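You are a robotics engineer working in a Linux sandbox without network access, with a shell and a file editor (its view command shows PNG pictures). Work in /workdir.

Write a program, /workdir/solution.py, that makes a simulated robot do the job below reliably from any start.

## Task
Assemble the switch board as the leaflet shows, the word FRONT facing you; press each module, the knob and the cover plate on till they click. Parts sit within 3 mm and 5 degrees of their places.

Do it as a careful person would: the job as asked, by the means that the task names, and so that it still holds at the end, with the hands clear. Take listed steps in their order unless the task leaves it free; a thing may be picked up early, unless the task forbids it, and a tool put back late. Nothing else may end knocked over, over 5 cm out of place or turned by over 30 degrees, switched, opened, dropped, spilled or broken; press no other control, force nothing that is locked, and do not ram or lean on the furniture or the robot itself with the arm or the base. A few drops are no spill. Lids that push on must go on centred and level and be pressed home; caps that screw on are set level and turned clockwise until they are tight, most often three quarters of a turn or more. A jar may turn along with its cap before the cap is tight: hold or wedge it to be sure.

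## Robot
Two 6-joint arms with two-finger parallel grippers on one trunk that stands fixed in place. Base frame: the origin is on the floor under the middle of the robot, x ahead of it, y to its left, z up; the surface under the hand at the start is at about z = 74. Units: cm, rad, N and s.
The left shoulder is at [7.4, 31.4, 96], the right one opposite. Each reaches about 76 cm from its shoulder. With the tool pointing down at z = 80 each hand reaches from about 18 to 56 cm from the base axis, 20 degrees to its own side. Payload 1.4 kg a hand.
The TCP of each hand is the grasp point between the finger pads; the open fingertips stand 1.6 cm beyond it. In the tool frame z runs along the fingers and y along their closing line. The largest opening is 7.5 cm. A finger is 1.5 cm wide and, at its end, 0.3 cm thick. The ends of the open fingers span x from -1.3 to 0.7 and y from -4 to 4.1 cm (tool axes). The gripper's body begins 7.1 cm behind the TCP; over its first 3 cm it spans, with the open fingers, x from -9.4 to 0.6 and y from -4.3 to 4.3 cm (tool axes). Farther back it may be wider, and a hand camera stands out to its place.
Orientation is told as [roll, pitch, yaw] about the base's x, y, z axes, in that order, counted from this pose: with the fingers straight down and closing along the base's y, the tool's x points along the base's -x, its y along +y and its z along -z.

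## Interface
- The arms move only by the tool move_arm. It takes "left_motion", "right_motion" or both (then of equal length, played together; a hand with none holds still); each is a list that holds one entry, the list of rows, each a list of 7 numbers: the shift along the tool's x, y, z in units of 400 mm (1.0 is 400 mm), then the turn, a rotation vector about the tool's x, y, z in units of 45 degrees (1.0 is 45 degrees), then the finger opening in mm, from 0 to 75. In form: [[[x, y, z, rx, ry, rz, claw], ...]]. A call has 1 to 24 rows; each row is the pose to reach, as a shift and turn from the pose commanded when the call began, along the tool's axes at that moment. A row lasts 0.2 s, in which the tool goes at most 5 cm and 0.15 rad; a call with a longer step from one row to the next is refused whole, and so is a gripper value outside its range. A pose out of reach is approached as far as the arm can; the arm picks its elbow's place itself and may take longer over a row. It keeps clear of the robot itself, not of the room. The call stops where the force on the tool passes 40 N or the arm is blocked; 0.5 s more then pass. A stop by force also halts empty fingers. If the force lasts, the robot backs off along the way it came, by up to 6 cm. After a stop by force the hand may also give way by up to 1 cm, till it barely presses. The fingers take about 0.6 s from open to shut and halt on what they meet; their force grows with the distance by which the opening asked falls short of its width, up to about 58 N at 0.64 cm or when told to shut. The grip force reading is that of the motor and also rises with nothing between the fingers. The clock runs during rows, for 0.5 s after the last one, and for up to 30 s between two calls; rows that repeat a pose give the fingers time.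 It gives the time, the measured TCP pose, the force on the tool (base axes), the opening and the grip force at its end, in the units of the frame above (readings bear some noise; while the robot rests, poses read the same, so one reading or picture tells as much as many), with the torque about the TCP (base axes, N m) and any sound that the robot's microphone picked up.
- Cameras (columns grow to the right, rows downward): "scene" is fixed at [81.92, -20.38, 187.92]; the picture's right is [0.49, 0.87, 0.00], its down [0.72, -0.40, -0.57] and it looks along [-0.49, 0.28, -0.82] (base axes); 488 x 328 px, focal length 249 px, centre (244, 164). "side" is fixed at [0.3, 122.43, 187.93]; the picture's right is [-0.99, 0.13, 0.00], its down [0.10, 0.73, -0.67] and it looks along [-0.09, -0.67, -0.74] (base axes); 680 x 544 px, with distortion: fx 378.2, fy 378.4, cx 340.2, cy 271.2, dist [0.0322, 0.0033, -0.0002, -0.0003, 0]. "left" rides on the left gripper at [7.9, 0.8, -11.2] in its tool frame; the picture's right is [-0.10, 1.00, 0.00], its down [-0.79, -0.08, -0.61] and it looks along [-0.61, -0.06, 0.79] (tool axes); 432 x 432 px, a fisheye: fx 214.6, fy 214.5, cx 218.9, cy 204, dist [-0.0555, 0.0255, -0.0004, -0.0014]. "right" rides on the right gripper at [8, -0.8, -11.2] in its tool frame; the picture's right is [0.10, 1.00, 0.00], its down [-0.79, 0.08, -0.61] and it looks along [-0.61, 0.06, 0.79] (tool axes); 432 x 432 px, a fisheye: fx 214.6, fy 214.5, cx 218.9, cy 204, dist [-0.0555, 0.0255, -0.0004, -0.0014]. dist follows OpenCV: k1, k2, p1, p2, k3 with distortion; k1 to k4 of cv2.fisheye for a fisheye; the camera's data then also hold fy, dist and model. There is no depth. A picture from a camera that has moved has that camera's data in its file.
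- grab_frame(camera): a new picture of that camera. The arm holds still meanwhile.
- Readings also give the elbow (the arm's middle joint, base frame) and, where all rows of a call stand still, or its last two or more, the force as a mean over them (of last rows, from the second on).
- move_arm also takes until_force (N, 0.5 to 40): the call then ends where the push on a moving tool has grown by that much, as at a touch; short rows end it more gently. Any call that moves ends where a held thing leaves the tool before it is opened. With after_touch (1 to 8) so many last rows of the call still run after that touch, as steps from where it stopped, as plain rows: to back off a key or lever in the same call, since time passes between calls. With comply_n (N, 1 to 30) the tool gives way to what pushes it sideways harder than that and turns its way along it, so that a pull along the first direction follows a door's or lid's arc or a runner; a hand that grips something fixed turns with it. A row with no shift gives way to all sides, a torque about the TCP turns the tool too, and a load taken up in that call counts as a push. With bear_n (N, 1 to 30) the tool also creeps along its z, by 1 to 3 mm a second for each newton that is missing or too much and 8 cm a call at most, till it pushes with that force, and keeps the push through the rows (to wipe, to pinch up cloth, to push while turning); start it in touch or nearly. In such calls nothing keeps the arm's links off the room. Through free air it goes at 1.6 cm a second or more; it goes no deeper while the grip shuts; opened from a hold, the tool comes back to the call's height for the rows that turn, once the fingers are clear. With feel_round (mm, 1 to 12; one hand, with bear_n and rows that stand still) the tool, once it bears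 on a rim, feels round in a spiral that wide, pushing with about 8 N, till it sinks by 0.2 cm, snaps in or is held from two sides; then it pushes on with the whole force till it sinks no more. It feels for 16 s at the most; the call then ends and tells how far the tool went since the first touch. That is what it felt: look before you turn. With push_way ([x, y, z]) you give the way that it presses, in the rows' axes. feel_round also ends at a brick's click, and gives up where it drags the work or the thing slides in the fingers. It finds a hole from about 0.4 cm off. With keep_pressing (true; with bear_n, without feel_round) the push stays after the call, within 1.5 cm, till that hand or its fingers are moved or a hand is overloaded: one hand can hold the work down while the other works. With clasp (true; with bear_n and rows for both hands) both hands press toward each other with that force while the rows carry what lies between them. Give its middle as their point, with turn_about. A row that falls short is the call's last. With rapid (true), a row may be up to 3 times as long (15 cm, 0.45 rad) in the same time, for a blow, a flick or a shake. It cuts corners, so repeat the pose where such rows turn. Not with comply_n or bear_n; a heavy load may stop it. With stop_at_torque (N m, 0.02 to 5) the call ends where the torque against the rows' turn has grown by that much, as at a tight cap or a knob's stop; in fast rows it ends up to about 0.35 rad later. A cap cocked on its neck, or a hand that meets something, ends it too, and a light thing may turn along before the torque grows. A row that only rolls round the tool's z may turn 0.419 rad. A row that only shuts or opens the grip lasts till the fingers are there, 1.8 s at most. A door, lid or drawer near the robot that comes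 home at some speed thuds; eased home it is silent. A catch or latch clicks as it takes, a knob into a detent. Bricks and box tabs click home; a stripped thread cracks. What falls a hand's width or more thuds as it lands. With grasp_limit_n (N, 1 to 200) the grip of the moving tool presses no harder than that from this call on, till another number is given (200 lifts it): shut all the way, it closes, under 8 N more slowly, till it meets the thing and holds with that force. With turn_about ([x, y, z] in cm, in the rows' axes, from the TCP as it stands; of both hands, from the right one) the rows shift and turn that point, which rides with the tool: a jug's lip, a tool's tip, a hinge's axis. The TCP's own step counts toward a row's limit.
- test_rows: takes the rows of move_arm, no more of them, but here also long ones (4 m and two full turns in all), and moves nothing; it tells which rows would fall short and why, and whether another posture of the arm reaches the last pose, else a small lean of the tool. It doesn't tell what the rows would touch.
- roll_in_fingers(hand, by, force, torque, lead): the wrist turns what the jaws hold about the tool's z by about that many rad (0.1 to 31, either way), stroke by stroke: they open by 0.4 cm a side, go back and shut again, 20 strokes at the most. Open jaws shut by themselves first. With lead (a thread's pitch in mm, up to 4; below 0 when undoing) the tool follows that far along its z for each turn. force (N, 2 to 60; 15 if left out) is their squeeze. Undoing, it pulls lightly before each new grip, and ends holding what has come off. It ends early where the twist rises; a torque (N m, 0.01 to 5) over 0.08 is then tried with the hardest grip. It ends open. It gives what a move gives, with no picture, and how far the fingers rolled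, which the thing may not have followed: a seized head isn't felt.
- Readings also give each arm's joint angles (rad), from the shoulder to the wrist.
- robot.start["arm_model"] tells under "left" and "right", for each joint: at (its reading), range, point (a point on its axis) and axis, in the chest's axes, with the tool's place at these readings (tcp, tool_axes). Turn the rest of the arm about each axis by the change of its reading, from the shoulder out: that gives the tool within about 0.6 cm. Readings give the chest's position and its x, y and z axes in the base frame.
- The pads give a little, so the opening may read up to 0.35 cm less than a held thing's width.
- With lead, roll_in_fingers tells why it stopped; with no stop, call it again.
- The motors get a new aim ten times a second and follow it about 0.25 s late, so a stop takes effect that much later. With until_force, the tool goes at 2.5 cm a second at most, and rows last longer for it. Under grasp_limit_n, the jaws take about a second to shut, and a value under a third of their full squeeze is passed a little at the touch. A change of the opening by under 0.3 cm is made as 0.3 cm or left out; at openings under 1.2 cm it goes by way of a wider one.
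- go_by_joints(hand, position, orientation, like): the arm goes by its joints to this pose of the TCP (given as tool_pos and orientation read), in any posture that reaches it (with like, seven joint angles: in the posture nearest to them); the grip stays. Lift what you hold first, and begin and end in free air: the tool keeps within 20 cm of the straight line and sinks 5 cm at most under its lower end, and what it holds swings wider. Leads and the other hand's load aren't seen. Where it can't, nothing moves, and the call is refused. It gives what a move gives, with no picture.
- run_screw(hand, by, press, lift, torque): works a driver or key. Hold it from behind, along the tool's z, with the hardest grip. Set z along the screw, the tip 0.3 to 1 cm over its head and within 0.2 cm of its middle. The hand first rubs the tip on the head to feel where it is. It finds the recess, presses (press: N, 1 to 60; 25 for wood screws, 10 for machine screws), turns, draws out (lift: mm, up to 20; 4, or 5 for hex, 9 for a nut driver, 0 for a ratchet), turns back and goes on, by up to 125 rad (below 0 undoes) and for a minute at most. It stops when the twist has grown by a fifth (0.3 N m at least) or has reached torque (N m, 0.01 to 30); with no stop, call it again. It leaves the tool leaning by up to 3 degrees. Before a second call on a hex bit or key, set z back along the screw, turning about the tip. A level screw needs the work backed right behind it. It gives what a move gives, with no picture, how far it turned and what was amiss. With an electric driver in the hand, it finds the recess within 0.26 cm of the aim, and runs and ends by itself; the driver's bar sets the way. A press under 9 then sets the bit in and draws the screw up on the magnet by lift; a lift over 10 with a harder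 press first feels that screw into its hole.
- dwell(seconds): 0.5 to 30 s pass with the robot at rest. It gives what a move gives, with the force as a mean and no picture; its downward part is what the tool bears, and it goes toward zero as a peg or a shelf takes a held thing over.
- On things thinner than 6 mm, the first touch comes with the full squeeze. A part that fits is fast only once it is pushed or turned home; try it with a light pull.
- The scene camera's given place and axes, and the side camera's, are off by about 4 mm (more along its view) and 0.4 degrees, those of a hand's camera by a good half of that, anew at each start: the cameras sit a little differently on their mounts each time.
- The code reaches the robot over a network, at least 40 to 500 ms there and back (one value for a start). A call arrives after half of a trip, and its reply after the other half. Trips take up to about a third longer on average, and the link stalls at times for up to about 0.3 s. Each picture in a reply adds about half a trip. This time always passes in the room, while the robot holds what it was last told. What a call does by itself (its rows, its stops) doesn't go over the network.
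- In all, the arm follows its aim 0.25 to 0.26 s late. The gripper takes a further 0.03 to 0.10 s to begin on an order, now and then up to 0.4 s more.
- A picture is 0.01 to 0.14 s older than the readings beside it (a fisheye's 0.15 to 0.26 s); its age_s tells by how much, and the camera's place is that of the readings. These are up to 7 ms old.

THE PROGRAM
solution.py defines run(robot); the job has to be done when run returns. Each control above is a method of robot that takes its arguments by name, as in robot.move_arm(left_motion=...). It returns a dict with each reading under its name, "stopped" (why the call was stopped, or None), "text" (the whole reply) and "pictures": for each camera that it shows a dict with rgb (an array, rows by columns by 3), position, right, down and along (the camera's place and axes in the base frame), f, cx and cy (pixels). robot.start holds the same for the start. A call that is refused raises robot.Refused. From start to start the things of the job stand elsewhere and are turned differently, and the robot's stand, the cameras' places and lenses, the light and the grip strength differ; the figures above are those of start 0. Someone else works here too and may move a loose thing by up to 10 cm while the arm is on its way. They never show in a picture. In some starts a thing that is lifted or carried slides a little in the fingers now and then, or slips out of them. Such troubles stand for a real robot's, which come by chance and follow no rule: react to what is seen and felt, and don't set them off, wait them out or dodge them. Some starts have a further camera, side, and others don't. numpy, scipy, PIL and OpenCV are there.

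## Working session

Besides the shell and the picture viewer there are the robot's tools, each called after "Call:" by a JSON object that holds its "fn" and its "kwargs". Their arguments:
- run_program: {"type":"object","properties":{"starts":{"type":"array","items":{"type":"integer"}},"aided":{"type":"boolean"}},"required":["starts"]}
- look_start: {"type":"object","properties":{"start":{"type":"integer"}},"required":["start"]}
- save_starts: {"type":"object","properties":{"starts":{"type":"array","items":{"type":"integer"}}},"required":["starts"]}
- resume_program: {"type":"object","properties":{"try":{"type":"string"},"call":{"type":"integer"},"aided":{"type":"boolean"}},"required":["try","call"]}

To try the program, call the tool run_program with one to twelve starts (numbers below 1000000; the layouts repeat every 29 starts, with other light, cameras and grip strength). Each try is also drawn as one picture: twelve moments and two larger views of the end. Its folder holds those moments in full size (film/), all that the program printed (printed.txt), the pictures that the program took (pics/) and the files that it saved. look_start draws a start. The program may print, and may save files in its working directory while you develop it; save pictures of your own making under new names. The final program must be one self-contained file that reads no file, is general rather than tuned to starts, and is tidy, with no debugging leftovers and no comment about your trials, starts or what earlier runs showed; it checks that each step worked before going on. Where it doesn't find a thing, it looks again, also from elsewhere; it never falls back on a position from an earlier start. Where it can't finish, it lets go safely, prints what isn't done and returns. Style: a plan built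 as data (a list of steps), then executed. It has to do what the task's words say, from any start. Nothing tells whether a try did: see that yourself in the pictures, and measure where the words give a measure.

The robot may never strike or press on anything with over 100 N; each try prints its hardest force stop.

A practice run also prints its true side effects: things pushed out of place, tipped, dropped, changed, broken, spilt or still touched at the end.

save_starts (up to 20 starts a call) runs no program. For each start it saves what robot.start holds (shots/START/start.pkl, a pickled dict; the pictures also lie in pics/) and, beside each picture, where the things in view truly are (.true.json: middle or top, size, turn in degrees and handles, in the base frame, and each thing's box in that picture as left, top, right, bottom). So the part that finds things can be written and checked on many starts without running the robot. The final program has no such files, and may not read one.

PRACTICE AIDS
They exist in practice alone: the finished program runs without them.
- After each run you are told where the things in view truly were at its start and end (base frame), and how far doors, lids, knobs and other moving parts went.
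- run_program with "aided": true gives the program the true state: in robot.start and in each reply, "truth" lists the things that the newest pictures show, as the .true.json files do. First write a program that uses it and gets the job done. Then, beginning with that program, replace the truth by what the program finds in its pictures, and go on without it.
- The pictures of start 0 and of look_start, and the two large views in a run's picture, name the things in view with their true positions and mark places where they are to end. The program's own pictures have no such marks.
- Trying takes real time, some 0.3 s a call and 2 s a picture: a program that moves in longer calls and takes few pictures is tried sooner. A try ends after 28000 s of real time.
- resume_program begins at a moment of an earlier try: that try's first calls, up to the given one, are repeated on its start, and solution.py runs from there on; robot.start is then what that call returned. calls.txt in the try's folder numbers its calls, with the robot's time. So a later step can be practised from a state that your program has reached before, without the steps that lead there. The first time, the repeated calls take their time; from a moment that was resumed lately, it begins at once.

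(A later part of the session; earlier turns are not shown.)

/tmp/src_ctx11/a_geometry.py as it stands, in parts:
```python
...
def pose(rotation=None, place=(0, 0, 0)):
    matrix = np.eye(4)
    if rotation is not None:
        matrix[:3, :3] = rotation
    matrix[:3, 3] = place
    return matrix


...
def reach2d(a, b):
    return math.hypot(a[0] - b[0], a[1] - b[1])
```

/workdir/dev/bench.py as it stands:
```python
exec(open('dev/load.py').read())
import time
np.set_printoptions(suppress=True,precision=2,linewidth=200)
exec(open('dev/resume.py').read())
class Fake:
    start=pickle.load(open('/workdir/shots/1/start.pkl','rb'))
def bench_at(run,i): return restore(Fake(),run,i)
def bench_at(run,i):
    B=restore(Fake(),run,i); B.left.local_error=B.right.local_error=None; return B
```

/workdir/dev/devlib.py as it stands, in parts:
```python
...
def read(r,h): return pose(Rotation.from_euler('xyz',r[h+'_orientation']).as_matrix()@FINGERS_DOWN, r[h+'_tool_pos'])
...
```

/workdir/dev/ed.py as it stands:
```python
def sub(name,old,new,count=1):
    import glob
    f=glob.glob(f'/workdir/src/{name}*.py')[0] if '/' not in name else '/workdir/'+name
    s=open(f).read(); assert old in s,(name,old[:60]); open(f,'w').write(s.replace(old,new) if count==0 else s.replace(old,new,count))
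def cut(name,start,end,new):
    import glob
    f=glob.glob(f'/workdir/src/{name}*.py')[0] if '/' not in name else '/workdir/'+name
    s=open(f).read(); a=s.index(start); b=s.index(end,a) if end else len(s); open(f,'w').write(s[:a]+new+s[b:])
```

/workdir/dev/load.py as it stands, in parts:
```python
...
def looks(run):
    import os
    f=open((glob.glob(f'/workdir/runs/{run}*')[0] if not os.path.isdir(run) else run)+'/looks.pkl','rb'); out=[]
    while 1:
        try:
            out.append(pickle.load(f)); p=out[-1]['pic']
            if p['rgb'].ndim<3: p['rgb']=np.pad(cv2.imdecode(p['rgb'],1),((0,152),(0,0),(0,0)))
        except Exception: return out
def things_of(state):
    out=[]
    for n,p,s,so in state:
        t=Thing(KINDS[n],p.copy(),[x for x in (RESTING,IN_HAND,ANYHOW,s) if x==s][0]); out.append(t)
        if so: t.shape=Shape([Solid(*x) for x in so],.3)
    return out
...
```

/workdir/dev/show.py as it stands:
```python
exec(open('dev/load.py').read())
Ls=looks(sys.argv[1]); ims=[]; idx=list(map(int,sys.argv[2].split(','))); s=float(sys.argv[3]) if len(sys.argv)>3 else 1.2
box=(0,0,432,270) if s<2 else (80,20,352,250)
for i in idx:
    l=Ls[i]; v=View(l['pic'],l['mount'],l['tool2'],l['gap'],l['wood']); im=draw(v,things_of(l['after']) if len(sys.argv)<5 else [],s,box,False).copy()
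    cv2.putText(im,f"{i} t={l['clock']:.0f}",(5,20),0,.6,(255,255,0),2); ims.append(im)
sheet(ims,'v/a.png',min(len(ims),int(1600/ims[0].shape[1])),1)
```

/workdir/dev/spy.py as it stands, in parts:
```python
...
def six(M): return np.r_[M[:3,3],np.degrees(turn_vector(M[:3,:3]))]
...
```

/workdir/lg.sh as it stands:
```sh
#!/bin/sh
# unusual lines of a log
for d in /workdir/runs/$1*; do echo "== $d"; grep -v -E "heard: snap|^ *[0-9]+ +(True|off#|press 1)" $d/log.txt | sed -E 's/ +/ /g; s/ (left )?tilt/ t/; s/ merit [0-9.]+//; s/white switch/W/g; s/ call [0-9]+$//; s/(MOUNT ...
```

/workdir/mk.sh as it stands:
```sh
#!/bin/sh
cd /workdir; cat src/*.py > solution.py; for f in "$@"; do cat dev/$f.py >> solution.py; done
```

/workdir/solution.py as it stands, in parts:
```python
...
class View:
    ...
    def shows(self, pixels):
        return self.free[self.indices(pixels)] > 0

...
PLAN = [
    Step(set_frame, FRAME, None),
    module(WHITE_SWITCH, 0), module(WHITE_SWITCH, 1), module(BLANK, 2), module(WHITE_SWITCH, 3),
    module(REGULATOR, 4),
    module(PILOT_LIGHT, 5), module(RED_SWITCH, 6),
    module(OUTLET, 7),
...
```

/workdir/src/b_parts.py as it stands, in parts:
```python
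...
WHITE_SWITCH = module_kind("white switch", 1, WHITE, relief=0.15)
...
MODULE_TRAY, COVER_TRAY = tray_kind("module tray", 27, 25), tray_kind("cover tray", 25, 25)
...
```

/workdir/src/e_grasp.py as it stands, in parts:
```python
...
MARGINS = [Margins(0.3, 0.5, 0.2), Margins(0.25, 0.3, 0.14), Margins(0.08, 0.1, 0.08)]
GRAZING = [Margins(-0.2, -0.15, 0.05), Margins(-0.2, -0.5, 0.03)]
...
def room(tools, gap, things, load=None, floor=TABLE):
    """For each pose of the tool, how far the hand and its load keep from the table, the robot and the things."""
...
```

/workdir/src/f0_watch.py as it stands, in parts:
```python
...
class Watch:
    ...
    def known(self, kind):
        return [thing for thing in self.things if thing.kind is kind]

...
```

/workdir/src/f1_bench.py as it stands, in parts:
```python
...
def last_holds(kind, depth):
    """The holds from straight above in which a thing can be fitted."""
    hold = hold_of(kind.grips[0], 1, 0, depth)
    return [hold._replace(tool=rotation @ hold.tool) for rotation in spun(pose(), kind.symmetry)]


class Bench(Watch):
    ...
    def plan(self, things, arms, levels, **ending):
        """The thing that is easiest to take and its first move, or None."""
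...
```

```bash
cd /workdir; cat > /tmp/t.py <<'E'
exec(open('dev/bench.py').read())
Ls=looks('064_start364')
for i in list(range(153,163))+[len(Ls)-30]:
    l=Ls[i]; s={n:p for n,p,_,_ in l['after']}
    print(i,l['side'],'%.0f'%l['clock'],'tool',l['tool2'][:3,3].round(1),'y',l['tool2'][:3,1].round(1),'z',l['tool2'][:3,2].round(1),'gap',l['gap'],six(s['module tray'])[[0,1,5]].round(1))
l=looks('061_start335')[143]; print(l['tool2'].round(2))
E
python3 /tmp/t.py; ./lg.sh 064_start364 'pick|False|look#' 150 | awk '$1>=500 && $1<=1010' | grep -v last | head -24; python3 dev/show.py 064_start364 156,157,158,159 0.9
```

```text
153 left 922 tool [28.   6.8 80. ] y [ 1. -0. -0.] z [-0.  0. -1.] gap 4.43 [58.3 21.9 91.3]
154 left 942 tool [27.4  6.9 84.7] y [ 1. -0. -0.] z [-0.  0. -1.] gap 1.58 [58.1 21.9 91.6]
155 left 952 tool [55.8 10.5 82.4] y [ 0.2  1.  -0.1] z [ 0.3 -0.1 -0.9] gap 5.57 [58.2 21.8 91.9]
156 left 955 tool [56.6 10.9 80.4] y [ 0.1  1.  -0.1] z [ 0.3 -0.1 -0.9] gap 5.57 [58.1 21.8 91.9]
157 left 957 tool [56.9 10.9 77.2] y [ 0.1  1.  -0.1] z [ 0.3 -0.1 -0.9] gap 5.57 [58.2 21.8 91.6]
158 left 961 tool [56.5 11.  76.9] y [ 0.1  1.  -0.1] z [ 0.3 -0.1 -0.9] gap 5.57 [58.2 21.7 91.6]
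159 left 965 tool [56.3 11.  81.2] y [ 0.1  1.  -0.1] z [ 0.3 -0.1 -0.9] gap 3.46 [60.8 18.7 80.4]
160 left 972 tool [33.1 29.9 79.9] y [ 0.   1.  -0.1] z [ 0.3 -0.1 -0.9] gap 3.44 [60.9 18.8 79.8]
161 left 981 tool [33.1 29.7 81.6] y [ 0.   1.  -0.1] z [ 0.3 -0.1 -0.9] gap 5.55 [60.9 18.8 79.9]
162 left 985 tool [56.5 25.6 96.6] y [ 0.2  1.  -0. ] z [ 0.6 -0.1 -0.8] gap 7.5 [61.  19.  80.4]
198 left 1181 tool [27.9  1.  80.5] y [ 1. -0.  0.] z [-0. -0. -1.] gap 4.41 [60.5 19.1 78.9]
[[-0.94  0.13  0.33 56.03]
 [ 0.09  0.99 -0.13 10.89]
 [-0.34 -0.09 -0.94 76.93]
 [ 0.    0.    0.    1.  ]]
 504 pick? pilot light [48.3 10. 75.4] up [-1. -0. 0.1] t -0 w 4.5 open 6.7 [34. 28.38] #85
 543 False [4.73, 6.73] 
 543 pick? pilot light [48.3 9.9 75.4] up [-1. 0. 0.1] t -0 w 4.5 open 6.7 [34. 28.38] #91
 574 False [4.71, 6.73] 
 574 pick? pilot light [48.4 9.9 75.4] up [-1. 0. 0.1] t -0 w 4.5 open 6.7 [34. 28.38] #95
 614 pick? pilot light [34. 29.6 75. ] up [-1. 0. 0.1] t 30 w 4.5 open 6.7 [34. 30.] #101
 709 pick? red switch [56.3 40. 75. ] up [-1. 0. 0.1] t -10 w 4.5 open 6.7 [34. 28.38] #117
 750 pick? red switch [34.2 29.8 75. ] up [-1. 0. 0.1] t 30 w 4.5 open 6.7 [34. 30.] #124
 845 pick? outlet [65.2 23.2 76. ] up [-0. 0. 1.] t -30 w 4.5 open 6.7 [34. 30.] #140
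 942 pick? W [56.8 10.5 75.6] up [-1. -0. 0.1] t -20 w 3.35 open 5.6 [34. 31.62] #155
 965 look#159 hand 0.1 0.1 -blank[55. 30.] -knob[67. 18.] +blank[59. 28.]
 985 look#162 hand 0.2 0.3 +knob[68. 14.]
 985 pick? W [34.3 29.9 75. ] up [-1. 0. 0.1] t 30 w 4.5 open 6.7 [34. 30.] #163
```

View /workdir/v/a.png

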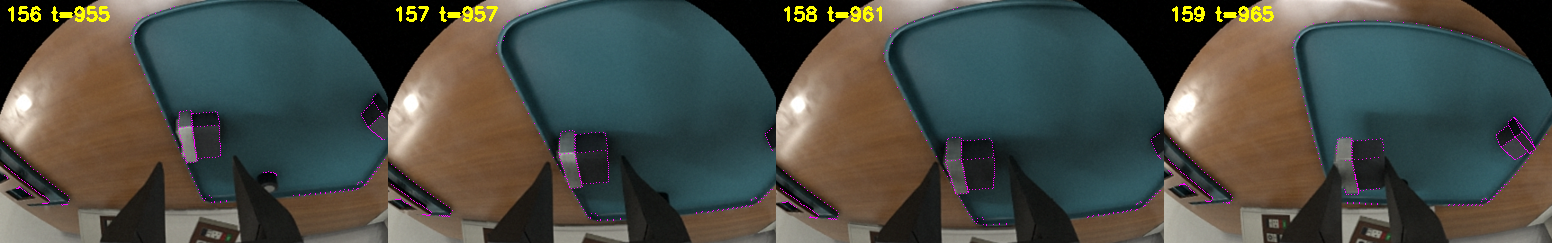

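```bash
cd /workdir; cat > /tmp/t.py <<'E'
exec(open('dev/bench.py').read())
B=bench_at('064_start364',154); th=min(B.known(WHITE_SWITCH),key=lambda t:reach2d(t.middle,(56.8,10.5)))
for lv in MARGINS+GRAZING:
    r=B.plan([th],[B.left,B.right],[lv],last_holds=last_holds(WHITE_SWITCH,0.8))
    if r:
        mv=r[1]; T=th.pose@mv.hold.tool; print(lv,mv.arm.side,T[:3,3],T[:3,2],'merit',mv.hold.merit,mv.hold.width,mv.opening,[room([T],g,B.known(MODULE_TRAY)).round(2) for g in (3.35,3.95,4.75,5.55)])
    else: print(lv,None)
Ls=looks('064_start364')
for i in(157,158):
    l=Ls[i]; tt=things_of(l['after']); th=min([t for t in tt if t.kind is WHITE_SWITCH],key=lambda t:reach2d(t.middle,(56.8,10.5)))
    print(i,th.middle,l['tool2'][:3,3],[room([l['tool2']],g,[t for t in tt if t.kind is MODULE_TRAY]).round(2) for g in (3.35,3.95,4.75,5.55)])
E
python3 /tmp/t.py
```

```text
Margins(floor=0.3, things=0.5, joints=0.2) None
Margins(floor=0.25, things=0.3, joints=0.14) left [56.13 10.71 77.11] [ 0.32 -0.14 -0.94] merit -0.6 3.35 5.550000000000001 [array([0.29]), array([0.29]), array([0.34]), array([0.57])]
Margins(floor=0.08, things=0.1, joints=0.08) left [56.13 10.71 77.11] [ 0.32 -0.14 -0.94] merit -0.6 3.35 5.550000000000001 [array([0.29]), array([0.29]), array([0.34]), array([0.57])]
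Margins(floor=-0.2, things=-0.15, joints=0.05) left [56.13 10.71 77.11] [ 0.32 -0.14 -0.94] merit -0.6 3.35 5.550000000000001 [array([0.29]), array([0.29]), array([0.34]), array([0.57])]
Margins(floor=-0.2, things=-0.5, joints=0.03) left [56.13 10.71 77.11] [ 0.32 -0.14 -0.94] merit -0.6 3.35 5.550000000000001 [array([0.29]), array([0.29]), array([0.34]), array([0.57])]
157 [57.27 10.77 75.45] [56.94 10.88 77.22] [array([0.41]), array([0.4]), array([0.41]), array([0.49])]
158 [57.21 10.67 75.45] [56.54 10.96 76.9 ] [array([0.37]), array([0.1]), array([0.08]), array([0.11])]
```

```bash
cd /workdir; ./mk.sh; wc solution.py; python3 -m pyflakes solution.py 2>&1 | head; cat > /tmp/lint.py <<'E'
import ast,re,collections
s=open('/workdir/solution.py').read(); t=ast.parse(s)
words=collections.Counter(re.findall(r'[A-Za-z_]\w*',s))
names=set()
for n in ast.walk(t):
    if isinstance(n,(ast.FunctionDef,ast.ClassDef)):
        names.add(n.name)
        if isinstance(n,ast.FunctionDef):
            body=collections.Counter(x.id for x in ast.walk(n) if isinstance(x,ast.Name) and isinstance(x.ctx,ast.Load))
            for a in n.args.args:
                if a.arg!='self' and not body[a.arg]: print('unused arg',n.name,a.arg)
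            for x in ast.walk(n):
                if isinstance(x,ast.Name) and isinstance(x.ctx,ast.Store) and not body[x.id] and x.id!='_': print('unused local',n.name,x.id)
    if isinstance(n,ast.Name) and isinstance(n.ctx,ast.Store): names.add(n.id)
    if isinstance(n,ast.Attribute) and isinstance(n.ctx,ast.Store): names.add(n.attr)
    if isinstance(n,ast.alias): names.add(n.asname or n.name)
print('once:',[n for n in names if words[n]<2])
print('longest',max(map(len,s.split('\n'))),sum(len(l)>125 for l in s.split('\n')))
E
python3 /tmp/lint.py; grep -n -E "open\(|print\(|pickle|truth|import |TODO|debug" solution.py; grep -n "#" solution.py | grep -v -- "-----"; head -5 solution.py; sed -n 30,176p src/c0_view.py | grep -n '"""' | cut -c1-160
```

```text
 1866 11052 94968 solution.py
python3.13: No module named pyflakes
unused arg set_frame step
once: ['run']
longest 128 5
1:import cmath
2:import contextlib
3:import functools
4:import itertools
5:import math
6:import re
7:from collections import Counter, namedtuple
8:from dataclasses import dataclass
10:import cv2
11:import numpy as np
12:from scipy.linalg import block_diag
13:from scipy.spatial.transform import Rotation
1862:            print(f"Stopped, as {problem}. Not done:", ", ".join(left.kind.name for left in PLAN[number:]))
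1865:        print("The switch board is assembled.")
301:# For each paint: the share, mean and spread of its tones in light, shade and gloss, measured from the table's tone.
import cmath
import contextlib
import functools
import itertools
import math
2:    """The corners of a finger's cross-sections, from its tip to its root."""
13:    """Redness, blueness and brightness, all logarithmic."""
19:    """The tone of the table in a picture: the measure for that camera's colours."""
25:    """For each pixel, how likely each paint is, as a share of the likeliest one."""
39:    """A picture of a hand's camera, and the true pose of that hand as far as it is known."""
59:        """The pixels of points in the camera's frame."""
76:        """Where the rays of pixels meet a level plane."""
81:        """The part of the picture that lies within the lens and beside the fingers."""
92:        """How far along their closing line the open fingers stand from where the camera's mount has them."""
113:        """Whether the picture shows a thing well enough, and enough from above, to tell what it is."""
117:        """The measure for the camera's colours that gives the frame's top its hue; None if too little of it shows."""
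127:        """How much better each paint would explain pixels than the things do, and how far off these are."""
133:        """For each ray: the distance, the thing, the paint and the face that it meets."""
```

```bash
cd /workdir; cat > /tmp/e.py <<'E'
exec(open('/workdir/dev/ed.py').read())
sub('a_','import cmath\n','''"""Assembles the switch board as its leaflet shows.

PLAN, near the end, lists the steps. The hands' cameras find the parts by laying models of them on the pictures,
which also tells where the hands truly are. A step counts as done once its part has clicked; else it is tried again.
"""
import cmath
''')
E
python3 /tmp/e.py; ./mk.sh; python3 -c "import solution; print(len(solution.PLAN))"; head -8 solution.py; md5sum solution.py; cp solution.py /tmp/final_candidate.py
```

```text
13
"""Assembles the switch board as its leaflet shows.

PLAN, near the end, lists the steps. The hands' cameras find the parts by laying models of them on the pictures,
which also tells where the hands truly are. A step counts as done once its part has clicked; else it is tried again.
"""
import cmath
import contextlib
import functools
c1fe3e48ce2ceec6c6c04422dd2236d4  solution.py
```

Call:
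{"fn": "run_program", "kwargs": {"starts": [400,401,402,403,404,405,406,407,408,409,410,411]}}

```text
start 400: the program ran to its end; ended at 949 s after 516 calls; force stops 1, the hardest at 40 N; side effects: none; picture: runs/065_start400/film.png
truly, at the start (base frame, cm): switch board frame middle [51.9, -0.6, 76.0], turned -89.0 degrees; white switch module middle [53.2, 26.8, 76.1], turned -91.0 degrees; white switch module middle [43.9, 34.0, 75.5], turned -59.0 degrees; black blank module middle [44.9, 20.9, 76.0], turned -91.0 degrees; white switch module middle [53.0, 14.8, 76.1], turned -91.0 degrees; fan regulator module middle [59.3, 34.2, 76.5], turned 176.0 degrees; green pilot light module middle [44.8, 14.9, 76.0], turned -91.0 degrees; red switch module middle [53.1, 20.8, 76.1], turned -91.0 degrees; three-pin outlet module middle [61.4, 24.8, 76.0], turned 38.0 degrees; white switch module middle [45.0, 26.9, 76.1], turned -91.0 degrees; black blank module middle [53.3, 32.8, 76.0], turned -91.0 degrees; round fan knob middle [61.2, 14.6, 75.2], turned -91.0 degrees; brown cover plate middle [52.4, -29.5, 76.6], turned -99.0 degrees; cover tray middle [52.4, -29.5, 75.1], turned -99.0 degrees; yellow t-shirt middle [40.4, 71.7, 76.8], its own corners (two of the hem, then the upper outer ends) [[38.1, 66.6, 74.1], [32.6, 76.8, 74.2], [32.2, 76.1, 74.2], [45.1, 69.3, 74.1]], the middle of its top edge [46.2, 76.5, 74.5], 19% lying open
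truly, at the end (base frame, cm): switch board frame middle [30.9, 6.6, 76.0], turned -90.0 degrees; white switch module middle [34.8, 10.0, 77.5], turned 89.0 degrees; white switch module middle [27.0, 3.3, 77.5], turned 90.0 degrees; black blank module middle [34.8, 7.7, 77.4], turned -91.0 degrees; white switch module middle [34.7, 5.5, 77.6], turned 90.0 degrees; fan regulator module middle [34.7, 2.1, 78.0], turned 90.0 degrees; green pilot light module middle [27.1, 12.3, 77.4], turned -91.0 degrees; red switch module middle [27.1, 10.0, 77.5], turned 89.0 degrees; three-pin outlet module middle [27.1, 6.7, 77.5], turned -90.0 degrees; white switch module middle [34.8, 12.2, 77.6], turned 89.0 degrees; black blank module middle [27.0, 1.0, 77.4], turned -90.0 degrees; round fan knob middle [34.7, 2.1, 80.0], turned -106.0 degrees; brown cover plate middle [30.9, 6.6, 78.4], turned -91.0 degrees; cover tray middle [52.3, -29.5, 75.1], turned -99.0 degrees; yellow t-shirt middle [40.4, 71.7, 76.8], its own corners (two of the hem, then the upper outer ends) [[38.1, 66.6, 74.1], [32.6, 76.8, 74.2], [32.2, 76.1, 74.2], [45.1, 69.3, 74.1]], the middle of its top edge [46.2, 76.5, 74.5], 19% lying open; module tray middle [53.1, 23.8, 74.7], turned -91.0 degrees
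The switch board is assembled.

start 401: the program ran to its end; ended at 1630 s after 769 calls; force stops 1, the hardest at 40 N; side effects: none; picture: runs/065_start401/film.png
truly, at the start (base frame, cm): switch board frame middle [49.2, -8.9, 76.0], turned -85.0 degrees; white switch module middle [43.7, 5.4, 75.5], turned -89.0 degrees; white switch module middle [43.7, 23.9, 75.5], turned 104.0 degrees; black blank module middle [52.5, 13.9, 75.4], turned -45.0 degrees; white switch module middle [52.8, 7.8, 76.1], turned -90.0 degrees; fan regulator module middle [61.0, 24.8, 76.5], turned -90.0 degrees; green pilot light module middle [44.8, 15.9, 75.4], turned 91.0 degrees; red switch module middle [34.8, 35.0, 75.1], turned 60.0 degrees; three-pin outlet module middle [62.2, 17.0, 76.0], turned 119.0 degrees; white switch module middle [44.6, 19.8, 76.1], turned -90.0 degrees; black blank module middle [52.9, 27.8, 75.4], turned 105.0 degrees; round fan knob middle [59.0, 8.1, 75.2], turned 28.0 degrees; brown cover plate middle [53.0, -33.3, 76.6], turned -91.0 degrees; module tray middle [52.8, 16.8, 74.7], turned -90.0 degrees; cover tray middle [53.0, -33.3, 75.1], turned -91.0 degrees
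truly, at the end (base frame, cm): switch board frame middle [31.1, 7.3, 76.0], turned -90.0 degrees; white switch module middle [27.3, 4.0, 77.6], turned 90.0 degrees; white switch module middle [34.9, 10.7, 77.5], turned -90.0 degrees; black blank module middle [27.3, 1.7, 77.5], turned 90.0 degrees; white switch module middle [34.9, 6.2, 77.5], turned -90.0 degrees; fan regulator module middle [35.0, 2.9, 78.0], turned 90.0 degrees; green pilot light module middle [27.2, 13.0, 77.5], turned 90.0 degrees; red switch module middle [27.3, 10.7, 77.6], turned 90.0 degrees; three-pin outlet module middle [27.3, 7.3, 77.5], turned -90.0 degrees; white switch module middle [34.9, 13.0, 77.5], turned 90.0 degrees; black blank module middle [34.9, 8.5, 77.4], turned 90.0 degrees; round fan knob middle [35.0, 2.9, 80.0], turned -47.0 degrees; brown cover plate middle [31.1, 7.3, 78.4], turned -90.0 degrees; yellow t-shirt middle [40.4, 66.7, 76.8], its own corners (two of the hem, then the upper outer ends) [[38.1, 61.6, 74.1], [32.6, 71.8, 74.2], [32.2, 71.1, 74.2], [45.1, 64.3, 74.1]], the middle of its top edge [46.2, 71.5, 74.5], 19% lying open; cover tray middle [53.0, -33.3, 75.1], turned -91.0 degrees; module tray middle [52.9, 16.8, 74.7], turned -90.0 degrees
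The switch board is assembled.

start 402: the program ran to its end; ended at 1490 s after 726 calls; force stops 0; side effects: none; picture: runs/065_start402/film.png
truly, at the start (base frame, cm): switch board frame middle [55.6, -3.4, 76.0], turned -163.0 degrees; white switch module middle [54.4, 23.8, 75.5], turned -144.0 degrees; white switch module middle [43.5, 32.2, 75.5], turned -144.0 degrees; black blank module middle [46.9, 18.7, 75.4], turned 85.0 degrees; white switch module middle [52.8, 12.8, 76.1], turned -90.0 degrees; fan regulator module middle [61.0, 29.8, 76.5], turned -90.0 degrees; green pilot light module middle [44.6, 12.8, 76.0], turned -90.0 degrees; red switch module middle [52.8, 18.8, 76.1], turned -90.0 degrees; three-pin outlet module middle [61.0, 21.3, 76.0], turned -90.0 degrees; white switch module middle [43.3, 26.1, 75.5], turned 12.0 degrees; black blank module middle [48.6, 25.0, 75.4], turned -85.0 degrees; round fan knob middle [61.4, 15.3, 75.2], turned -24.0 degrees; brown cover plate middle [52.2, -33.8, 76.6], turned -97.0 degrees; yellow t-shirt middle [40.4, 71.7, 76.8], its own corners (two of the hem, then the upper outer ends) [[38.1, 66.6, 74.1], [32.6, 76.8, 74.2], [32.2, 76.1, 74.2], [45.1, 69.3, 74.1]], the middle of its top edge [46.2, 76.5, 74.5], 19% lying open; cover tray middle [52.2, -33.8, 75.1], turned -97.0 degrees; module tray middle [52.8, 21.8, 74.7], turned -90.0 degrees
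truly, at the end (base frame, cm): switch board frame middle [30.6, 6.3, 76.0], turned -90.0 degrees; white switch module middle [34.5, 9.6, 77.5], turned 89.0 degrees; white switch module middle [26.7, 2.9, 77.5], turned 90.0 degrees; black blank module middle [26.7, 0.7, 77.5], turned 89.0 degrees; white switch module middle [34.5, 11.9, 77.5], turned -91.0 degrees; fan regulator module middle [34.5, 1.7, 78.0], turned 90.0 degrees; green pilot light module middle [26.9, 11.9, 77.5], turned -90.0 degrees; red switch module middle [26.8, 9.7, 77.6], turned 90.0 degrees; three-pin outlet module middle [26.8, 6.3, 77.5], turned -90.0 degrees; white switch module middle [34.5, 5.1, 77.6], turned 90.0 degrees; black blank module middle [34.5, 7.4, 77.5], turned 89.0 degrees; round fan knob middle [34.5, 1.7, 80.0], turned -115.0 degrees; brown cover plate middle [30.6, 6.3, 78.4], turned -91.0 degrees; cover tray middle [52.2, -33.8, 75.1], turned -97.0 degrees; yellow t-shirt middle [40.4, 71.7, 76.8], its own corners (two of the hem, then the upper outer ends) [[38.1, 66.6, 74.1], [32.6, 76.8, 74.2], [32.2, 76.1, 74.2], [45.1, 69.3, 74.1]], the middle of its top edge [46.2, 76.5, 74.5], 19% lying open; module tray middle [52.9, 21.9, 74.7], turned -90.0 degrees
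The switch board is assembled.

start 403: the program ran to its end; ended at 1311 s after 689 calls; force stops 0; side effects: none; picture: runs/065_start403/film.png
truly, at the start (base frame, cm): switch board frame middle [49.7, 2.0, 76.0], turned 83.0 degrees; white switch module middle [54.1, 30.8, 75.5], turned 29.0 degrees; white switch module middle [55.6, 37.2, 75.5], turned -152.0 degrees; black blank module middle [61.8, 37.6, 75.4], turned 123.0 degrees; white switch module middle [46.8, 18.4, 75.5], turned 159.0 degrees; fan regulator module middle [61.0, 29.8, 76.5], turned -89.0 degrees; green pilot light module middle [42.3, 17.1, 75.4], turned 179.0 degrees; red switch module middle [52.8, 23.8, 76.1], turned -90.0 degrees; three-pin outlet module middle [61.4, 23.7, 76.0], turned 93.0 degrees; white switch module middle [44.6, 29.8, 76.1], turned -90.0 degrees; black blank module middle [52.5, 18.7, 75.4], turned -101.0 degrees; round fan knob middle [61.0, 17.8, 75.2], turned -90.0 degrees; brown cover plate middle [52.3, -22.7, 76.6], turned -88.0 degrees; yellow t-shirt middle [40.4, 76.7, 76.8], its own corners (two of the hem, then the upper outer ends) [[38.1, 71.6, 74.1], [32.6, 81.8, 74.2], [32.2, 81.1, 74.2], [45.1, 74.3, 74.1]], the middle of its top edge [46.2, 81.5, 74.5], 19% lying open; cover tray middle [52.3, -22.7, 75.1], turned -88.0 degrees; module tray middle [52.8, 26.8, 74.7], turned -90.0 degrees
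truly, at the end (base frame, cm): switch board frame middle [31.1, 7.1, 76.0], turned -92.0 degrees; white switch module middle [35.0, 10.3, 77.6], turned 88.0 degrees; white switch module middle [27.2, 3.8, 77.6], turned 88.0 degrees; black blank module middle [27.2, 1.5, 77.4], turned 88.0 degrees; white switch module middle [34.9, 5.8, 77.6], turned 88.0 degrees; fan regulator module middle [34.9, 2.4, 78.0], turned 89.0 degrees; green pilot light module middle [27.4, 12.8, 77.5], turned 88.0 degrees; red switch module middle [27.4, 10.5, 77.6], turned 89.0 degrees; three-pin outlet module middle [27.3, 7.2, 77.5], turned -92.0 degrees; white switch module middle [35.1, 12.6, 77.6], turned 88.0 degrees; black blank module middle [35.0, 8.1, 77.5], turned 88.0 degrees; round fan knob middle [34.9, 2.4, 80.0], turned -31.0 degrees; brown cover plate middle [31.1, 7.1, 78.4], turned 89.0 degrees; module tray middle [52.8, 26.8, 74.7], turned -90.0 degrees; cover tray middle [52.3, -22.7, 75.1], turned -88.0 degrees; yellow t-shirt middle [40.4, 76.7, 76.8], its own corners (two of the hem, then the upper outer ends) [[38.1, 71.6, 74.1], [32.6, 81.8, 74.2], [32.2, 81.1, 74.2], [45.1, 74.3, 74.1]], the middle of its top edge [46.2, 81.5, 74.5], 19% lying open
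The switch board is assembled.

start 404: the program ran to its end; ended at 1491 s after 676 calls; force stops 0; side effects: none; picture: runs/065_start404/film.png
truly, at the start (base frame, cm): switch board frame middle [52.9, -14.2, 76.0], turned 164.0 degrees; white switch module middle [53.0, 14.8, 76.1], turned -94.0 degrees; white switch module middle [43.6, 21.7, 75.5], turned 172.0 degrees; black blank module middle [45.8, 8.3, 75.4], turned 51.0 degrees; white switch module middle [52.2, 2.9, 76.1], turned -94.0 degrees; fan regulator module middle [61.6, 19.2, 76.5], turned -94.0 degrees; green pilot light module middle [44.0, 3.5, 76.0], turned -94.0 degrees; red switch module middle [54.2, 9.5, 75.5], turned -106.0 degrees; three-pin outlet module middle [61.8, 6.8, 76.0], turned 110.0 degrees; white switch module middle [45.7, 14.4, 75.5], turned 64.0 degrees; black blank module middle [53.5, 20.8, 76.0], turned -94.0 degrees; round fan knob middle [61.2, -0.6, 75.2], turned 56.0 degrees; brown cover plate middle [53.2, -39.2, 76.6], turned -94.0 degrees; yellow t-shirt middle [40.4, 61.7, 76.8], its own corners (two of the hem, then the upper outer ends) [[38.1, 56.6, 74.1], [32.6, 66.8, 74.2], [32.2, 66.1, 74.2], [45.1, 59.3, 74.1]], the middle of its top edge [46.2, 66.5, 74.5], 19% lying open; cover tray middle [53.2, -39.2, 75.1], turned -94.0 degrees; module tray middle [52.8, 11.9, 74.7], turned -94.0 degrees
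truly, at the end (base frame, cm): switch board frame middle [30.6, 6.6, 76.0], turned -90.0 degrees; white switch module middle [34.5, 12.2, 77.6], turned -90.0 degrees; white switch module middle [34.5, 5.5, 77.6], turned 90.0 degrees; black blank module middle [26.8, 1.0, 77.5], turned 90.0 degrees; white switch module middle [26.8, 3.2, 77.6], turned 90.0 degrees; fan regulator module middle [34.5, 2.1, 78.0], turned 90.0 degrees; green pilot light module middle [26.8, 12.2, 77.5], turned -90.0 degrees; red switch module middle [26.8, 10.0, 77.6], turned 90.0 degrees; three-pin outlet module middle [26.8, 6.6, 77.5], turned -91.0 degrees; white switch module middle [34.5, 10.0, 77.6], turned 90.0 degrees; black blank module middle [34.5, 7.7, 77.5], turned -90.0 degrees; round fan knob middle [34.5, 2.1, 80.0], turned -65.0 degrees; brown cover plate middle [30.6, 6.6, 78.4], turned -90.0 degrees; yellow t-shirt middle [40.4, 61.7, 76.8], its own corners (two of the hem, then the upper outer ends) [[38.1, 56.6, 74.1], [32.6, 66.8, 74.2], [32.2, 66.1, 74.2], [45.1, 59.3, 74.1]], the middle of its top edge [46.2, 66.5, 74.5], 19% lying open; cover tray middle [53.2, -39.2, 75.1], turned -94.0 degrees
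The switch board is assembled.

start 405: the program ran to its end; ended at 966 s after 520 calls; force stops 0; side effects: none; picture: runs/065_start405/film.png
truly, at the start (base frame, cm): switch board frame middle [45.1, -2.8, 76.0], turned -176.0 degrees; white switch module middle [54.7, 26.1, 75.5], turned -117.0 degrees; white switch module middle [44.6, 30.8, 76.1], turned -90.0 degrees; black blank module middle [44.6, 18.8, 76.0], turned -90.0 degrees; white switch module middle [52.8, 12.8, 76.1], turned -90.0 degrees; fan regulator module middle [61.0, 29.8, 76.5], turned -90.0 degrees; green pilot light module middle [44.6, 12.8, 76.0], turned -90.0 degrees; red switch module middle [52.8, 18.8, 76.1], turned -90.0 degrees; three-pin outlet module middle [60.6, 18.9, 76.0], turned -163.0 degrees; white switch module middle [44.6, 24.8, 76.1], turned -90.0 degrees; black blank module middle [51.7, 44.4, 75.0], turned 96.0 degrees; round fan knob middle [61.0, 12.8, 75.2], turned -90.0 degrees; brown cover plate middle [52.5, -26.2, 76.6], turned -91.0 degrees; cover tray middle [52.5, -26.2, 75.1], turned -91.0 degrees; yellow t-shirt middle [40.4, 71.7, 76.8], its own corners (two of the hem, then the upper outer ends) [[38.1, 66.6, 74.1], [32.6, 76.8, 74.2], [32.2, 76.1, 74.2], [45.1, 69.3, 74.1]], the middle of its top edge [46.2, 76.5, 74.5], 19% lying open; module tray middle [52.8, 21.8, 74.7], turned -90.0 degrees
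truly, at the end (base frame, cm): switch board frame middle [31.2, 6.8, 76.0], turned -90.0 degrees; white switch module middle [27.3, 3.5, 77.6], turned 89.0 degrees; white switch module middle [35.1, 12.4, 77.6], turned 90.0 degrees; black blank module middle [35.0, 7.9, 77.5], turned -91.0 degrees; white switch module middle [35.0, 5.7, 77.6], turned 90.0 degrees; fan regulator module middle [35.0, 2.3, 78.0], turned 90.0 degrees; green pilot light module middle [27.3, 12.5, 77.5], turned -91.0 degrees; red switch module middle [27.3, 10.2, 77.6], turned 90.0 degrees; three-pin outlet module middle [27.3, 6.8, 77.5], turned -90.0 degrees; white switch module middle [35.0, 10.2, 77.6], turned -90.0 degrees; black blank module middle [27.3, 1.2, 77.5], turned 89.0 degrees; round fan knob middle [35.0, 2.3, 80.0], turned 0.0 degrees; brown cover plate middle [31.2, 6.8, 78.4], turned 89.0 degrees; yellow t-shirt middle [40.4, 71.7, 76.8], its own corners (two of the hem, then the upper outer ends) [[38.1, 66.6, 74.1], [32.6, 76.8, 74.2], [32.2, 76.1, 74.2], [45.1, 69.3, 74.1]], the middle of its top edge [46.2, 76.5, 74.5], 19% lying open; cover tray middle [52.5, -26.2, 75.1], turned -91.0 degrees; module tray middle [52.8, 21.8, 74.7], turned -90.0 degrees
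The switch board is assembled.

start 406: the program ran to its end; ended at 1153 s after 580 calls; force stops 0; side effects: none; picture: runs/065_start406/film.png
truly, at the start (base frame, cm): switch board frame middle [55.9, 6.1, 76.0], turned -7.0 degrees; white switch module middle [52.8, 34.8, 76.1], turned -90.0 degrees; white switch module middle [31.5, 44.0, 75.1], turned 68.0 degrees; black blank module middle [44.6, 28.8, 76.0], turned -90.0 degrees; white switch module middle [50.8, 21.5, 75.5], turned 45.0 degrees; fan regulator module middle [61.4, 41.2, 76.5], turned 147.0 degrees; green pilot light module middle [44.6, 22.8, 76.0], turned -90.0 degrees; red switch module middle [52.8, 28.8, 76.1], turned -90.0 degrees; three-pin outlet module middle [61.0, 31.3, 76.0], turned -90.0 degrees; white switch module middle [44.6, 34.8, 76.1], turned -90.0 degrees; black blank module middle [52.8, 40.8, 76.0], turned -90.0 degrees; round fan knob middle [59.5, 20.3, 75.2], turned 59.0 degrees; brown cover plate middle [52.3, -20.5, 76.6], turned -95.0 degrees; module tray middle [52.8, 31.8, 74.7], turned -90.0 degrees; cover tray middle [52.3, -20.5, 75.1], turned -95.0 degrees
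truly, at the end (base frame, cm): switch board frame middle [31.2, 7.7, 76.0], turned -93.0 degrees; white switch module middle [35.1, 10.9, 77.5], turned 87.0 degrees; white switch module middle [35.0, 6.4, 77.5], turned 87.0 degrees; black blank module middle [35.0, 8.7, 77.4], turned 87.0 degrees; white switch module middle [27.1, 4.5, 77.5], turned 87.0 degrees; fan regulator module middle [34.8, 3.1, 78.0], turned 88.0 degrees; green pilot light module middle [27.5, 13.5, 77.5], turned 87.0 degrees; red switch module middle [27.5, 11.3, 77.6], turned 87.0 degrees; three-pin outlet module middle [27.3, 7.9, 77.5], turned -92.0 degrees; white switch module middle [35.3, 13.2, 77.6], turned 87.0 degrees; black blank module middle [27.1, 2.3, 77.4], turned -94.0 degrees; round fan knob middle [34.8, 3.1, 80.0], turned 11.0 degrees; brown cover plate middle [31.2, 7.7, 78.4], turned -92.0 degrees; module tray middle [52.8, 31.8, 74.7], turned -90.0 degrees; cover tray middle [52.3, -20.5, 75.1], turned -95.0 degrees; yellow t-shirt middle [40.4, 81.7, 76.8], its own corners (two of the hem, then the upper outer ends) [[38.1, 76.6, 74.1], [32.6, 86.8, 74.2], [32.2, 86.1, 74.2], [45.1, 79.3, 74.1]], the middle of its top edge [46.2, 86.5, 74.5], 19% lying open
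The switch board is assembled.

start 407: the program ran to its end; ended at 1407 s after 678 calls; force stops 0; side effects: none; picture: runs/065_start407/film.png
truly, at the start (base frame, cm): switch board frame middle [46.1, -3.1, 76.0], turned 177.0 degrees; white switch module middle [52.8, 24.8, 76.1], turned -90.0 degrees; white switch module middle [44.6, 30.8, 76.1], turned -90.0 degrees; black blank module middle [41.7, 39.0, 75.0], turned 104.0 degrees; white switch module middle [50.7, 11.3, 75.5], turned 79.0 degrees; fan regulator module middle [61.0, 29.8, 76.5], turned -90.0 degrees; green pilot light module middle [44.6, 12.8, 76.0], turned -90.0 degrees; red switch module middle [52.8, 18.8, 76.1], turned -90.0 degrees; three-pin outlet module middle [61.0, 21.3, 76.0], turned -90.0 degrees; white switch module middle [47.9, 17.8, 75.5], turned 13.0 degrees; black blank module middle [43.3, 23.3, 75.4], turned -98.0 degrees; round fan knob middle [62.8, 13.4, 75.2], turned -36.0 degrees; brown cover plate middle [52.5, -29.3, 76.6], turned -87.0 degrees; module tray middle [52.8, 21.8, 74.7], turned -90.0 degrees; cover tray middle [52.5, -29.3, 75.1], turned -87.0 degrees
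truly, at the end (base frame, cm): switch board frame middle [30.9, 6.6, 76.0], turned -89.0 degrees; white switch module middle [34.7, 10.0, 77.6], turned 91.0 degrees; white switch module middle [34.7, 12.3, 77.5], turned 91.0 degrees; black blank module middle [34.7, 7.8, 77.5], turned 90.0 degrees; white switch module middle [34.8, 5.5, 77.6], turned 91.0 degrees; fan regulator module middle [34.8, 2.1, 78.0], turned 91.0 degrees; green pilot light module middle [27.0, 12.1, 77.5], turned -89.0 degrees; red switch module middle [27.0, 9.9, 77.5], turned 91.0 degrees; three-pin outlet module middle [27.1, 6.5, 77.5], turned -89.0 degrees; white switch module middle [27.1, 3.1, 77.6], turned 91.0 degrees; black blank module middle [27.2, 0.9, 77.4], turned 90.0 degrees; round fan knob middle [34.8, 2.1, 80.0], turned 49.0 degrees; brown cover plate middle [30.9, 6.6, 78.4], turned -89.0 degrees; cover tray middle [52.5, -29.3, 75.1], turned -87.0 degrees; yellow t-shirt middle [40.4, 71.7, 76.8], its own corners (two of the hem, then the upper outer ends) [[38.1, 66.6, 74.1], [32.6, 76.8, 74.2], [32.2, 76.1, 74.2], [45.1, 69.3, 74.1]], the middle of its top edge [46.2, 76.5, 74.5], 19% lying open; module tray middle [52.8, 21.8, 74.7], turned -90.0 degrees
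The switch board is assembled.

start 408: the program ran to its end; ended at 1515 s after 719 calls; force stops 1, the hardest at 40 N; side effects: none; picture: runs/065_start408/film.png
truly, at the start (base frame, cm): switch board frame middle [53.0, -7.8, 76.0], turned -81.0 degrees; white switch module middle [49.9, 26.6, 75.5], turned -4.0 degrees; white switch module middle [45.1, 26.6, 76.1], turned -91.0 degrees; black blank module middle [60.8, 10.5, 75.4], turned 107.0 degrees; white switch module middle [49.0, 7.5, 75.5], turned -24.0 degrees; fan regulator module middle [60.3, 24.1, 76.5], turned -74.0 degrees; green pilot light module middle [46.5, 14.4, 75.4], turned -24.0 degrees; red switch module middle [53.2, 16.7, 75.5], turned -66.0 degrees; three-pin outlet module middle [61.3, 16.7, 76.0], turned -91.0 degrees; white switch module middle [44.9, 20.6, 76.1], turned -91.0 degrees; black blank module middle [43.4, 9.0, 75.4], turned 70.0 degrees; round fan knob middle [62.7, 5.4, 75.2], turned 159.0 degrees; brown cover plate middle [52.7, -33.4, 76.6], turned -88.0 degrees; yellow t-shirt middle [40.4, 66.7, 76.8], its own corners (two of the hem, then the upper outer ends) [[38.1, 61.6, 74.1], [32.6, 71.8, 74.2], [32.2, 71.1, 74.2], [45.1, 64.3, 74.1]], the middle of its top edge [46.2, 71.5, 74.5], 19% lying open; cover tray middle [52.7, -33.4, 75.1], turned -88.0 degrees; module tray middle [53.1, 17.4, 74.7], turned -91.0 degrees
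truly, at the end (base frame, cm): switch board frame middle [31.5, 6.5, 76.0], turned -89.0 degrees; white switch module middle [35.4, 5.4, 77.6], turned 91.0 degrees; white switch module middle [35.3, 9.9, 77.6], turned 90.0 degrees; black blank module middle [27.7, 0.8, 77.5], turned 90.0 degrees; white switch module middle [27.6, 3.1, 77.6], turned 90.0 degrees; fan regulator module middle [35.4, 2.0, 78.0], turned 91.0 degrees; green pilot light module middle [27.5, 12.1, 77.4], turned 90.0 degrees; red switch module middle [27.6, 9.8, 77.6], turned 90.0 degrees; three-pin outlet module middle [27.6, 6.5, 77.5], turned -89.0 degrees; white switch module middle [35.3, 12.2, 77.6], turned -89.0 degrees; black blank module middle [35.3, 7.7, 77.5], turned 91.0 degrees; round fan knob middle [35.4, 2.0, 80.0], turned 32.0 degrees; brown cover plate middle [31.5, 6.5, 78.4], turned -89.0 degrees; yellow t-shirt middle [40.4, 66.7, 76.8], its own corners (two of the hem, then the upper outer ends) [[38.1, 61.6, 74.1], [32.6, 71.8, 74.2], [32.2, 71.1, 74.2], [45.1, 64.3, 74.1]], the middle of its top edge [46.2, 71.5, 74.5], 19% lying open; cover tray middle [52.7, -33.4, 75.1], turned -88.0 degrees
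The switch board is assembled.

start 409: the program ran to its end; ended at 1522 s after 737 calls; force stops 0; side effects: none; picture: runs/065_start409/film.png
truly, at the start (base frame, cm): switch board frame middle [51.6, -13.8, 76.0], turned 91.0 degrees; white switch module middle [52.8, 14.8, 76.1], turned -90.0 degrees; white switch module middle [43.6, 22.3, 75.5], turned -63.0 degrees; black blank module middle [47.1, 6.5, 75.4], turned -66.0 degrees; white switch module middle [60.5, 30.7, 75.1], turned 90.0 degrees; fan regulator module middle [61.0, 19.8, 76.5], turned -90.0 degrees; green pilot light module middle [43.4, 1.3, 75.4], turned 171.0 degrees; red switch module middle [55.9, 5.1, 75.5], turned 12.0 degrees; three-pin outlet module middle [61.0, 11.3, 76.0], turned -90.0 degrees; white switch module middle [44.6, 14.8, 76.1], turned -90.0 degrees; black blank module middle [56.4, 21.0, 75.4], turned 6.0 degrees; round fan knob middle [61.6, 0.7, 75.2], turned -15.0 degrees; brown cover plate middle [52.0, -37.8, 76.6], turned -97.0 degrees; yellow t-shirt middle [40.4, 61.7, 76.8], its own corners (two of the hem, then the upper outer ends) [[38.1, 56.6, 74.1], [32.6, 66.8, 74.2], [32.2, 66.1, 74.2], [45.1, 59.3, 74.1]], the middle of its top edge [46.2, 66.5, 74.5], 19% lying open; cover tray middle [52.0, -37.8, 75.1], turned -97.0 degrees; module tray middle [52.8, 11.8, 74.7], turned -90.0 degrees
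truly, at the end (base frame, cm): switch board frame middle [31.4, 6.8, 76.0], turned -91.0 degrees; white switch module middle [35.3, 10.1, 77.5], turned 89.0 degrees; white switch module middle [35.2, 5.6, 77.6], turned 89.0 degrees; black blank module middle [35.3, 7.9, 77.5], turned 89.0 degrees; white switch module middle [27.5, 3.5, 77.6], turned 89.0 degrees; fan regulator module middle [35.2, 2.3, 78.0], turned 90.0 degrees; green pilot light module middle [27.6, 12.5, 77.5], turned 89.0 degrees; red switch module middle [27.6, 10.2, 77.5], turned 89.0 degrees; three-pin outlet module middle [27.5, 6.8, 77.5], turned -91.0 degrees; white switch module middle [35.3, 12.4, 77.6], turned -90.0 degrees; black blank module middle [27.5, 1.2, 77.5], turned 89.0 degrees; round fan knob middle [35.2, 2.3, 80.0], turned -158.0 degrees; brown cover plate middle [31.4, 6.8, 78.4], turned -90.0 degrees; yellow t-shirt middle [40.4, 61.7, 76.8], its own corners (two of the hem, then the upper outer ends) [[38.1, 56.6, 74.1], [32.6, 66.8, 74.2], [32.2, 66.1, 74.2], [45.1, 59.3, 74.1]], the middle of its top edge [46.2, 66.5, 74.5], 19% lying open; cover tray middle [52.0, -37.8, 75.1], turned -97.0 degrees
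The switch board is assembled.

start 410: the program ran to its end; ended at 1640 s after 802 calls; force stops 0; side effects: none; picture: runs/065_start410/film.png
truly, at the start (base frame, cm): switch board frame middle [56.9, -0.3, 76.0], turned 174.0 degrees; white switch module middle [45.4, 22.7, 75.5], turned 69.0 degrees; white switch module middle [53.9, 29.7, 75.5], turned 55.0 degrees; black blank module middle [53.9, 14.4, 75.4], turned -57.0 degrees; white switch module middle [48.3, 14.7, 75.5], turned 177.0 degrees; fan regulator module middle [60.6, 33.0, 76.5], turned -92.0 degrees; green pilot light module middle [42.6, 14.7, 75.4], turned 86.0 degrees; red switch module middle [52.0, 22.3, 76.1], turned -92.0 degrees; three-pin outlet module middle [60.3, 24.5, 76.0], turned -92.0 degrees; white switch module middle [42.2, 29.3, 75.5], turned -172.0 degrees; black blank module middle [52.4, 34.3, 76.0], turned -92.0 degrees; round fan knob middle [60.1, 16.0, 75.2], turned -92.0 degrees; brown cover plate middle [52.8, -24.2, 76.6], turned -90.0 degrees; cover tray middle [52.8, -24.2, 75.1], turned -90.0 degrees; yellow t-shirt middle [40.4, 76.7, 76.8], its own corners (two of the hem, then the upper outer ends) [[38.1, 71.6, 74.1], [32.6, 81.8, 74.2], [32.2, 81.1, 74.2], [45.1, 74.3, 74.1]], the middle of its top edge [46.2, 81.5, 74.5], 19% lying open; module tray middle [52.1, 25.3, 74.7], turned -92.0 degrees
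truly, at the end (base frame, cm): switch board frame middle [29.8, 6.0, 76.0], turned -91.0 degrees; white switch module middle [33.7, 11.6, 77.6], turned 89.0 degrees; white switch module middle [33.6, 4.8, 77.5], turned 89.0 degrees; black blank module middle [25.8, 0.4, 77.4], turned 90.0 degrees; white switch module middle [25.8, 2.7, 77.5], turned 89.0 degrees; fan regulator module middle [33.6, 1.4, 78.0], turned 89.0 degrees; green pilot light module middle [26.0, 11.7, 77.5], turned 89.0 degrees; red switch module middle [25.9, 9.4, 77.5], turned 90.0 degrees; three-pin outlet module middle [25.9, 6.0, 77.5], turned -91.0 degrees; white switch module middle [33.6, 9.3, 77.6], turned 90.0 degrees; black blank module middle [33.6, 7.1, 77.5], turned 89.0 degrees; round fan knob middle [33.6, 1.4, 80.0], turned -141.0 degrees; brown cover plate middle [29.8, 6.0, 78.4], turned 89.0 degrees; module tray middle [52.1, 25.2, 74.7], turned -92.0 degrees; cover tray middle [52.8, -24.2, 75.1], turned -90.0 degrees; yellow t-shirt middle [40.4, 76.7, 76.8], its own corners (two of the hem, then the upper outer ends) [[38.1, 71.6, 74.1], [32.6, 81.8, 74.2], [32.2, 81.1, 74.2], [45.1, 74.3, 74.1]], the middle of its top edge [46.2, 81.5, 74.5], 19% lying open
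The switch board is assembled.

start 411: the program ran to its end; ended at 1352 s after 659 calls; force stops 0; side effects: none; picture: runs/065_start411/film.png
truly, at the start (base frame, cm): switch board frame middle [53.7, -14.2, 76.0], turned -39.0 degrees; white switch module middle [54.8, 14.7, 75.5], turned 22.0 degrees; white switch module middle [44.6, 20.8, 76.1], turned -90.0 degrees; black blank module middle [44.6, 8.8, 76.0], turned -90.0 degrees; white switch module middle [52.8, 2.8, 76.1], turned -90.0 degrees; fan regulator module middle [61.0, 19.8, 76.5], turned -90.0 degrees; green pilot light module middle [44.6, 2.8, 76.0], turned -90.0 degrees; red switch module middle [49.7, 12.9, 75.5], turned -179.0 degrees; three-pin outlet module middle [61.0, 11.3, 76.0], turned -90.0 degrees; white switch module middle [44.6, 14.8, 76.1], turned -90.0 degrees; black blank module middle [50.5, 23.0, 75.4], turned 100.0 degrees; round fan knob middle [58.2, 1.5, 75.2], turned -153.0 degrees; brown cover plate middle [53.5, -40.2, 76.6], turned -87.0 degrees; yellow t-shirt middle [40.4, 61.7, 76.8], its own corners (two of the hem, then the upper outer ends) [[38.1, 56.6, 74.1], [32.6, 66.8, 74.2], [32.2, 66.1, 74.2], [45.1, 59.3, 74.1]], the middle of its top edge [46.2, 66.5, 74.5], 19% lying open; cover tray middle [53.5, -40.2, 75.1], turned -87.0 degrees
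truly, at the end (base frame, cm): switch board frame middle [31.4, 5.8, 76.0], turned -91.0 degrees; white switch module middle [35.4, 9.1, 77.6], turned 88.0 degrees; white switch module middle [35.4, 11.4, 77.6], turned -91.0 degrees; black blank module middle [35.3, 6.9, 77.5], turned -92.0 degrees; white switch module middle [27.5, 2.6, 77.6], turned 89.0 degrees; fan regulator module middle [35.2, 1.2, 78.0], turned 89.0 degrees; green pilot light module middle [27.7, 11.6, 77.5], turned -91.0 degrees; red switch module middle [27.6, 9.3, 77.5], turned 89.0 degrees; three-pin outlet module middle [27.6, 5.9, 77.5], turned -91.0 degrees; white switch module middle [35.2, 4.6, 77.5], turned 89.0 degrees; black blank module middle [27.4, 0.3, 77.5], turned 89.0 degrees; round fan knob middle [35.2, 1.2, 80.0], turned 175.0 degrees; brown cover plate middle [31.4, 5.8, 78.4], turned 89.0 degrees; yellow t-shirt middle [40.4, 61.7, 76.8], its own corners (two of the hem, then the upper outer ends) [[38.1, 56.6, 74.1], [32.6, 66.8, 74.2], [32.2, 66.1, 74.2], [45.1, 59.3, 74.1]], the middle of its top edge [46.2, 66.5, 74.5], 19% lying open; cover tray middle [53.5, -40.2, 75.1], turned -87.0 degrees
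The switch board is assembled.
```

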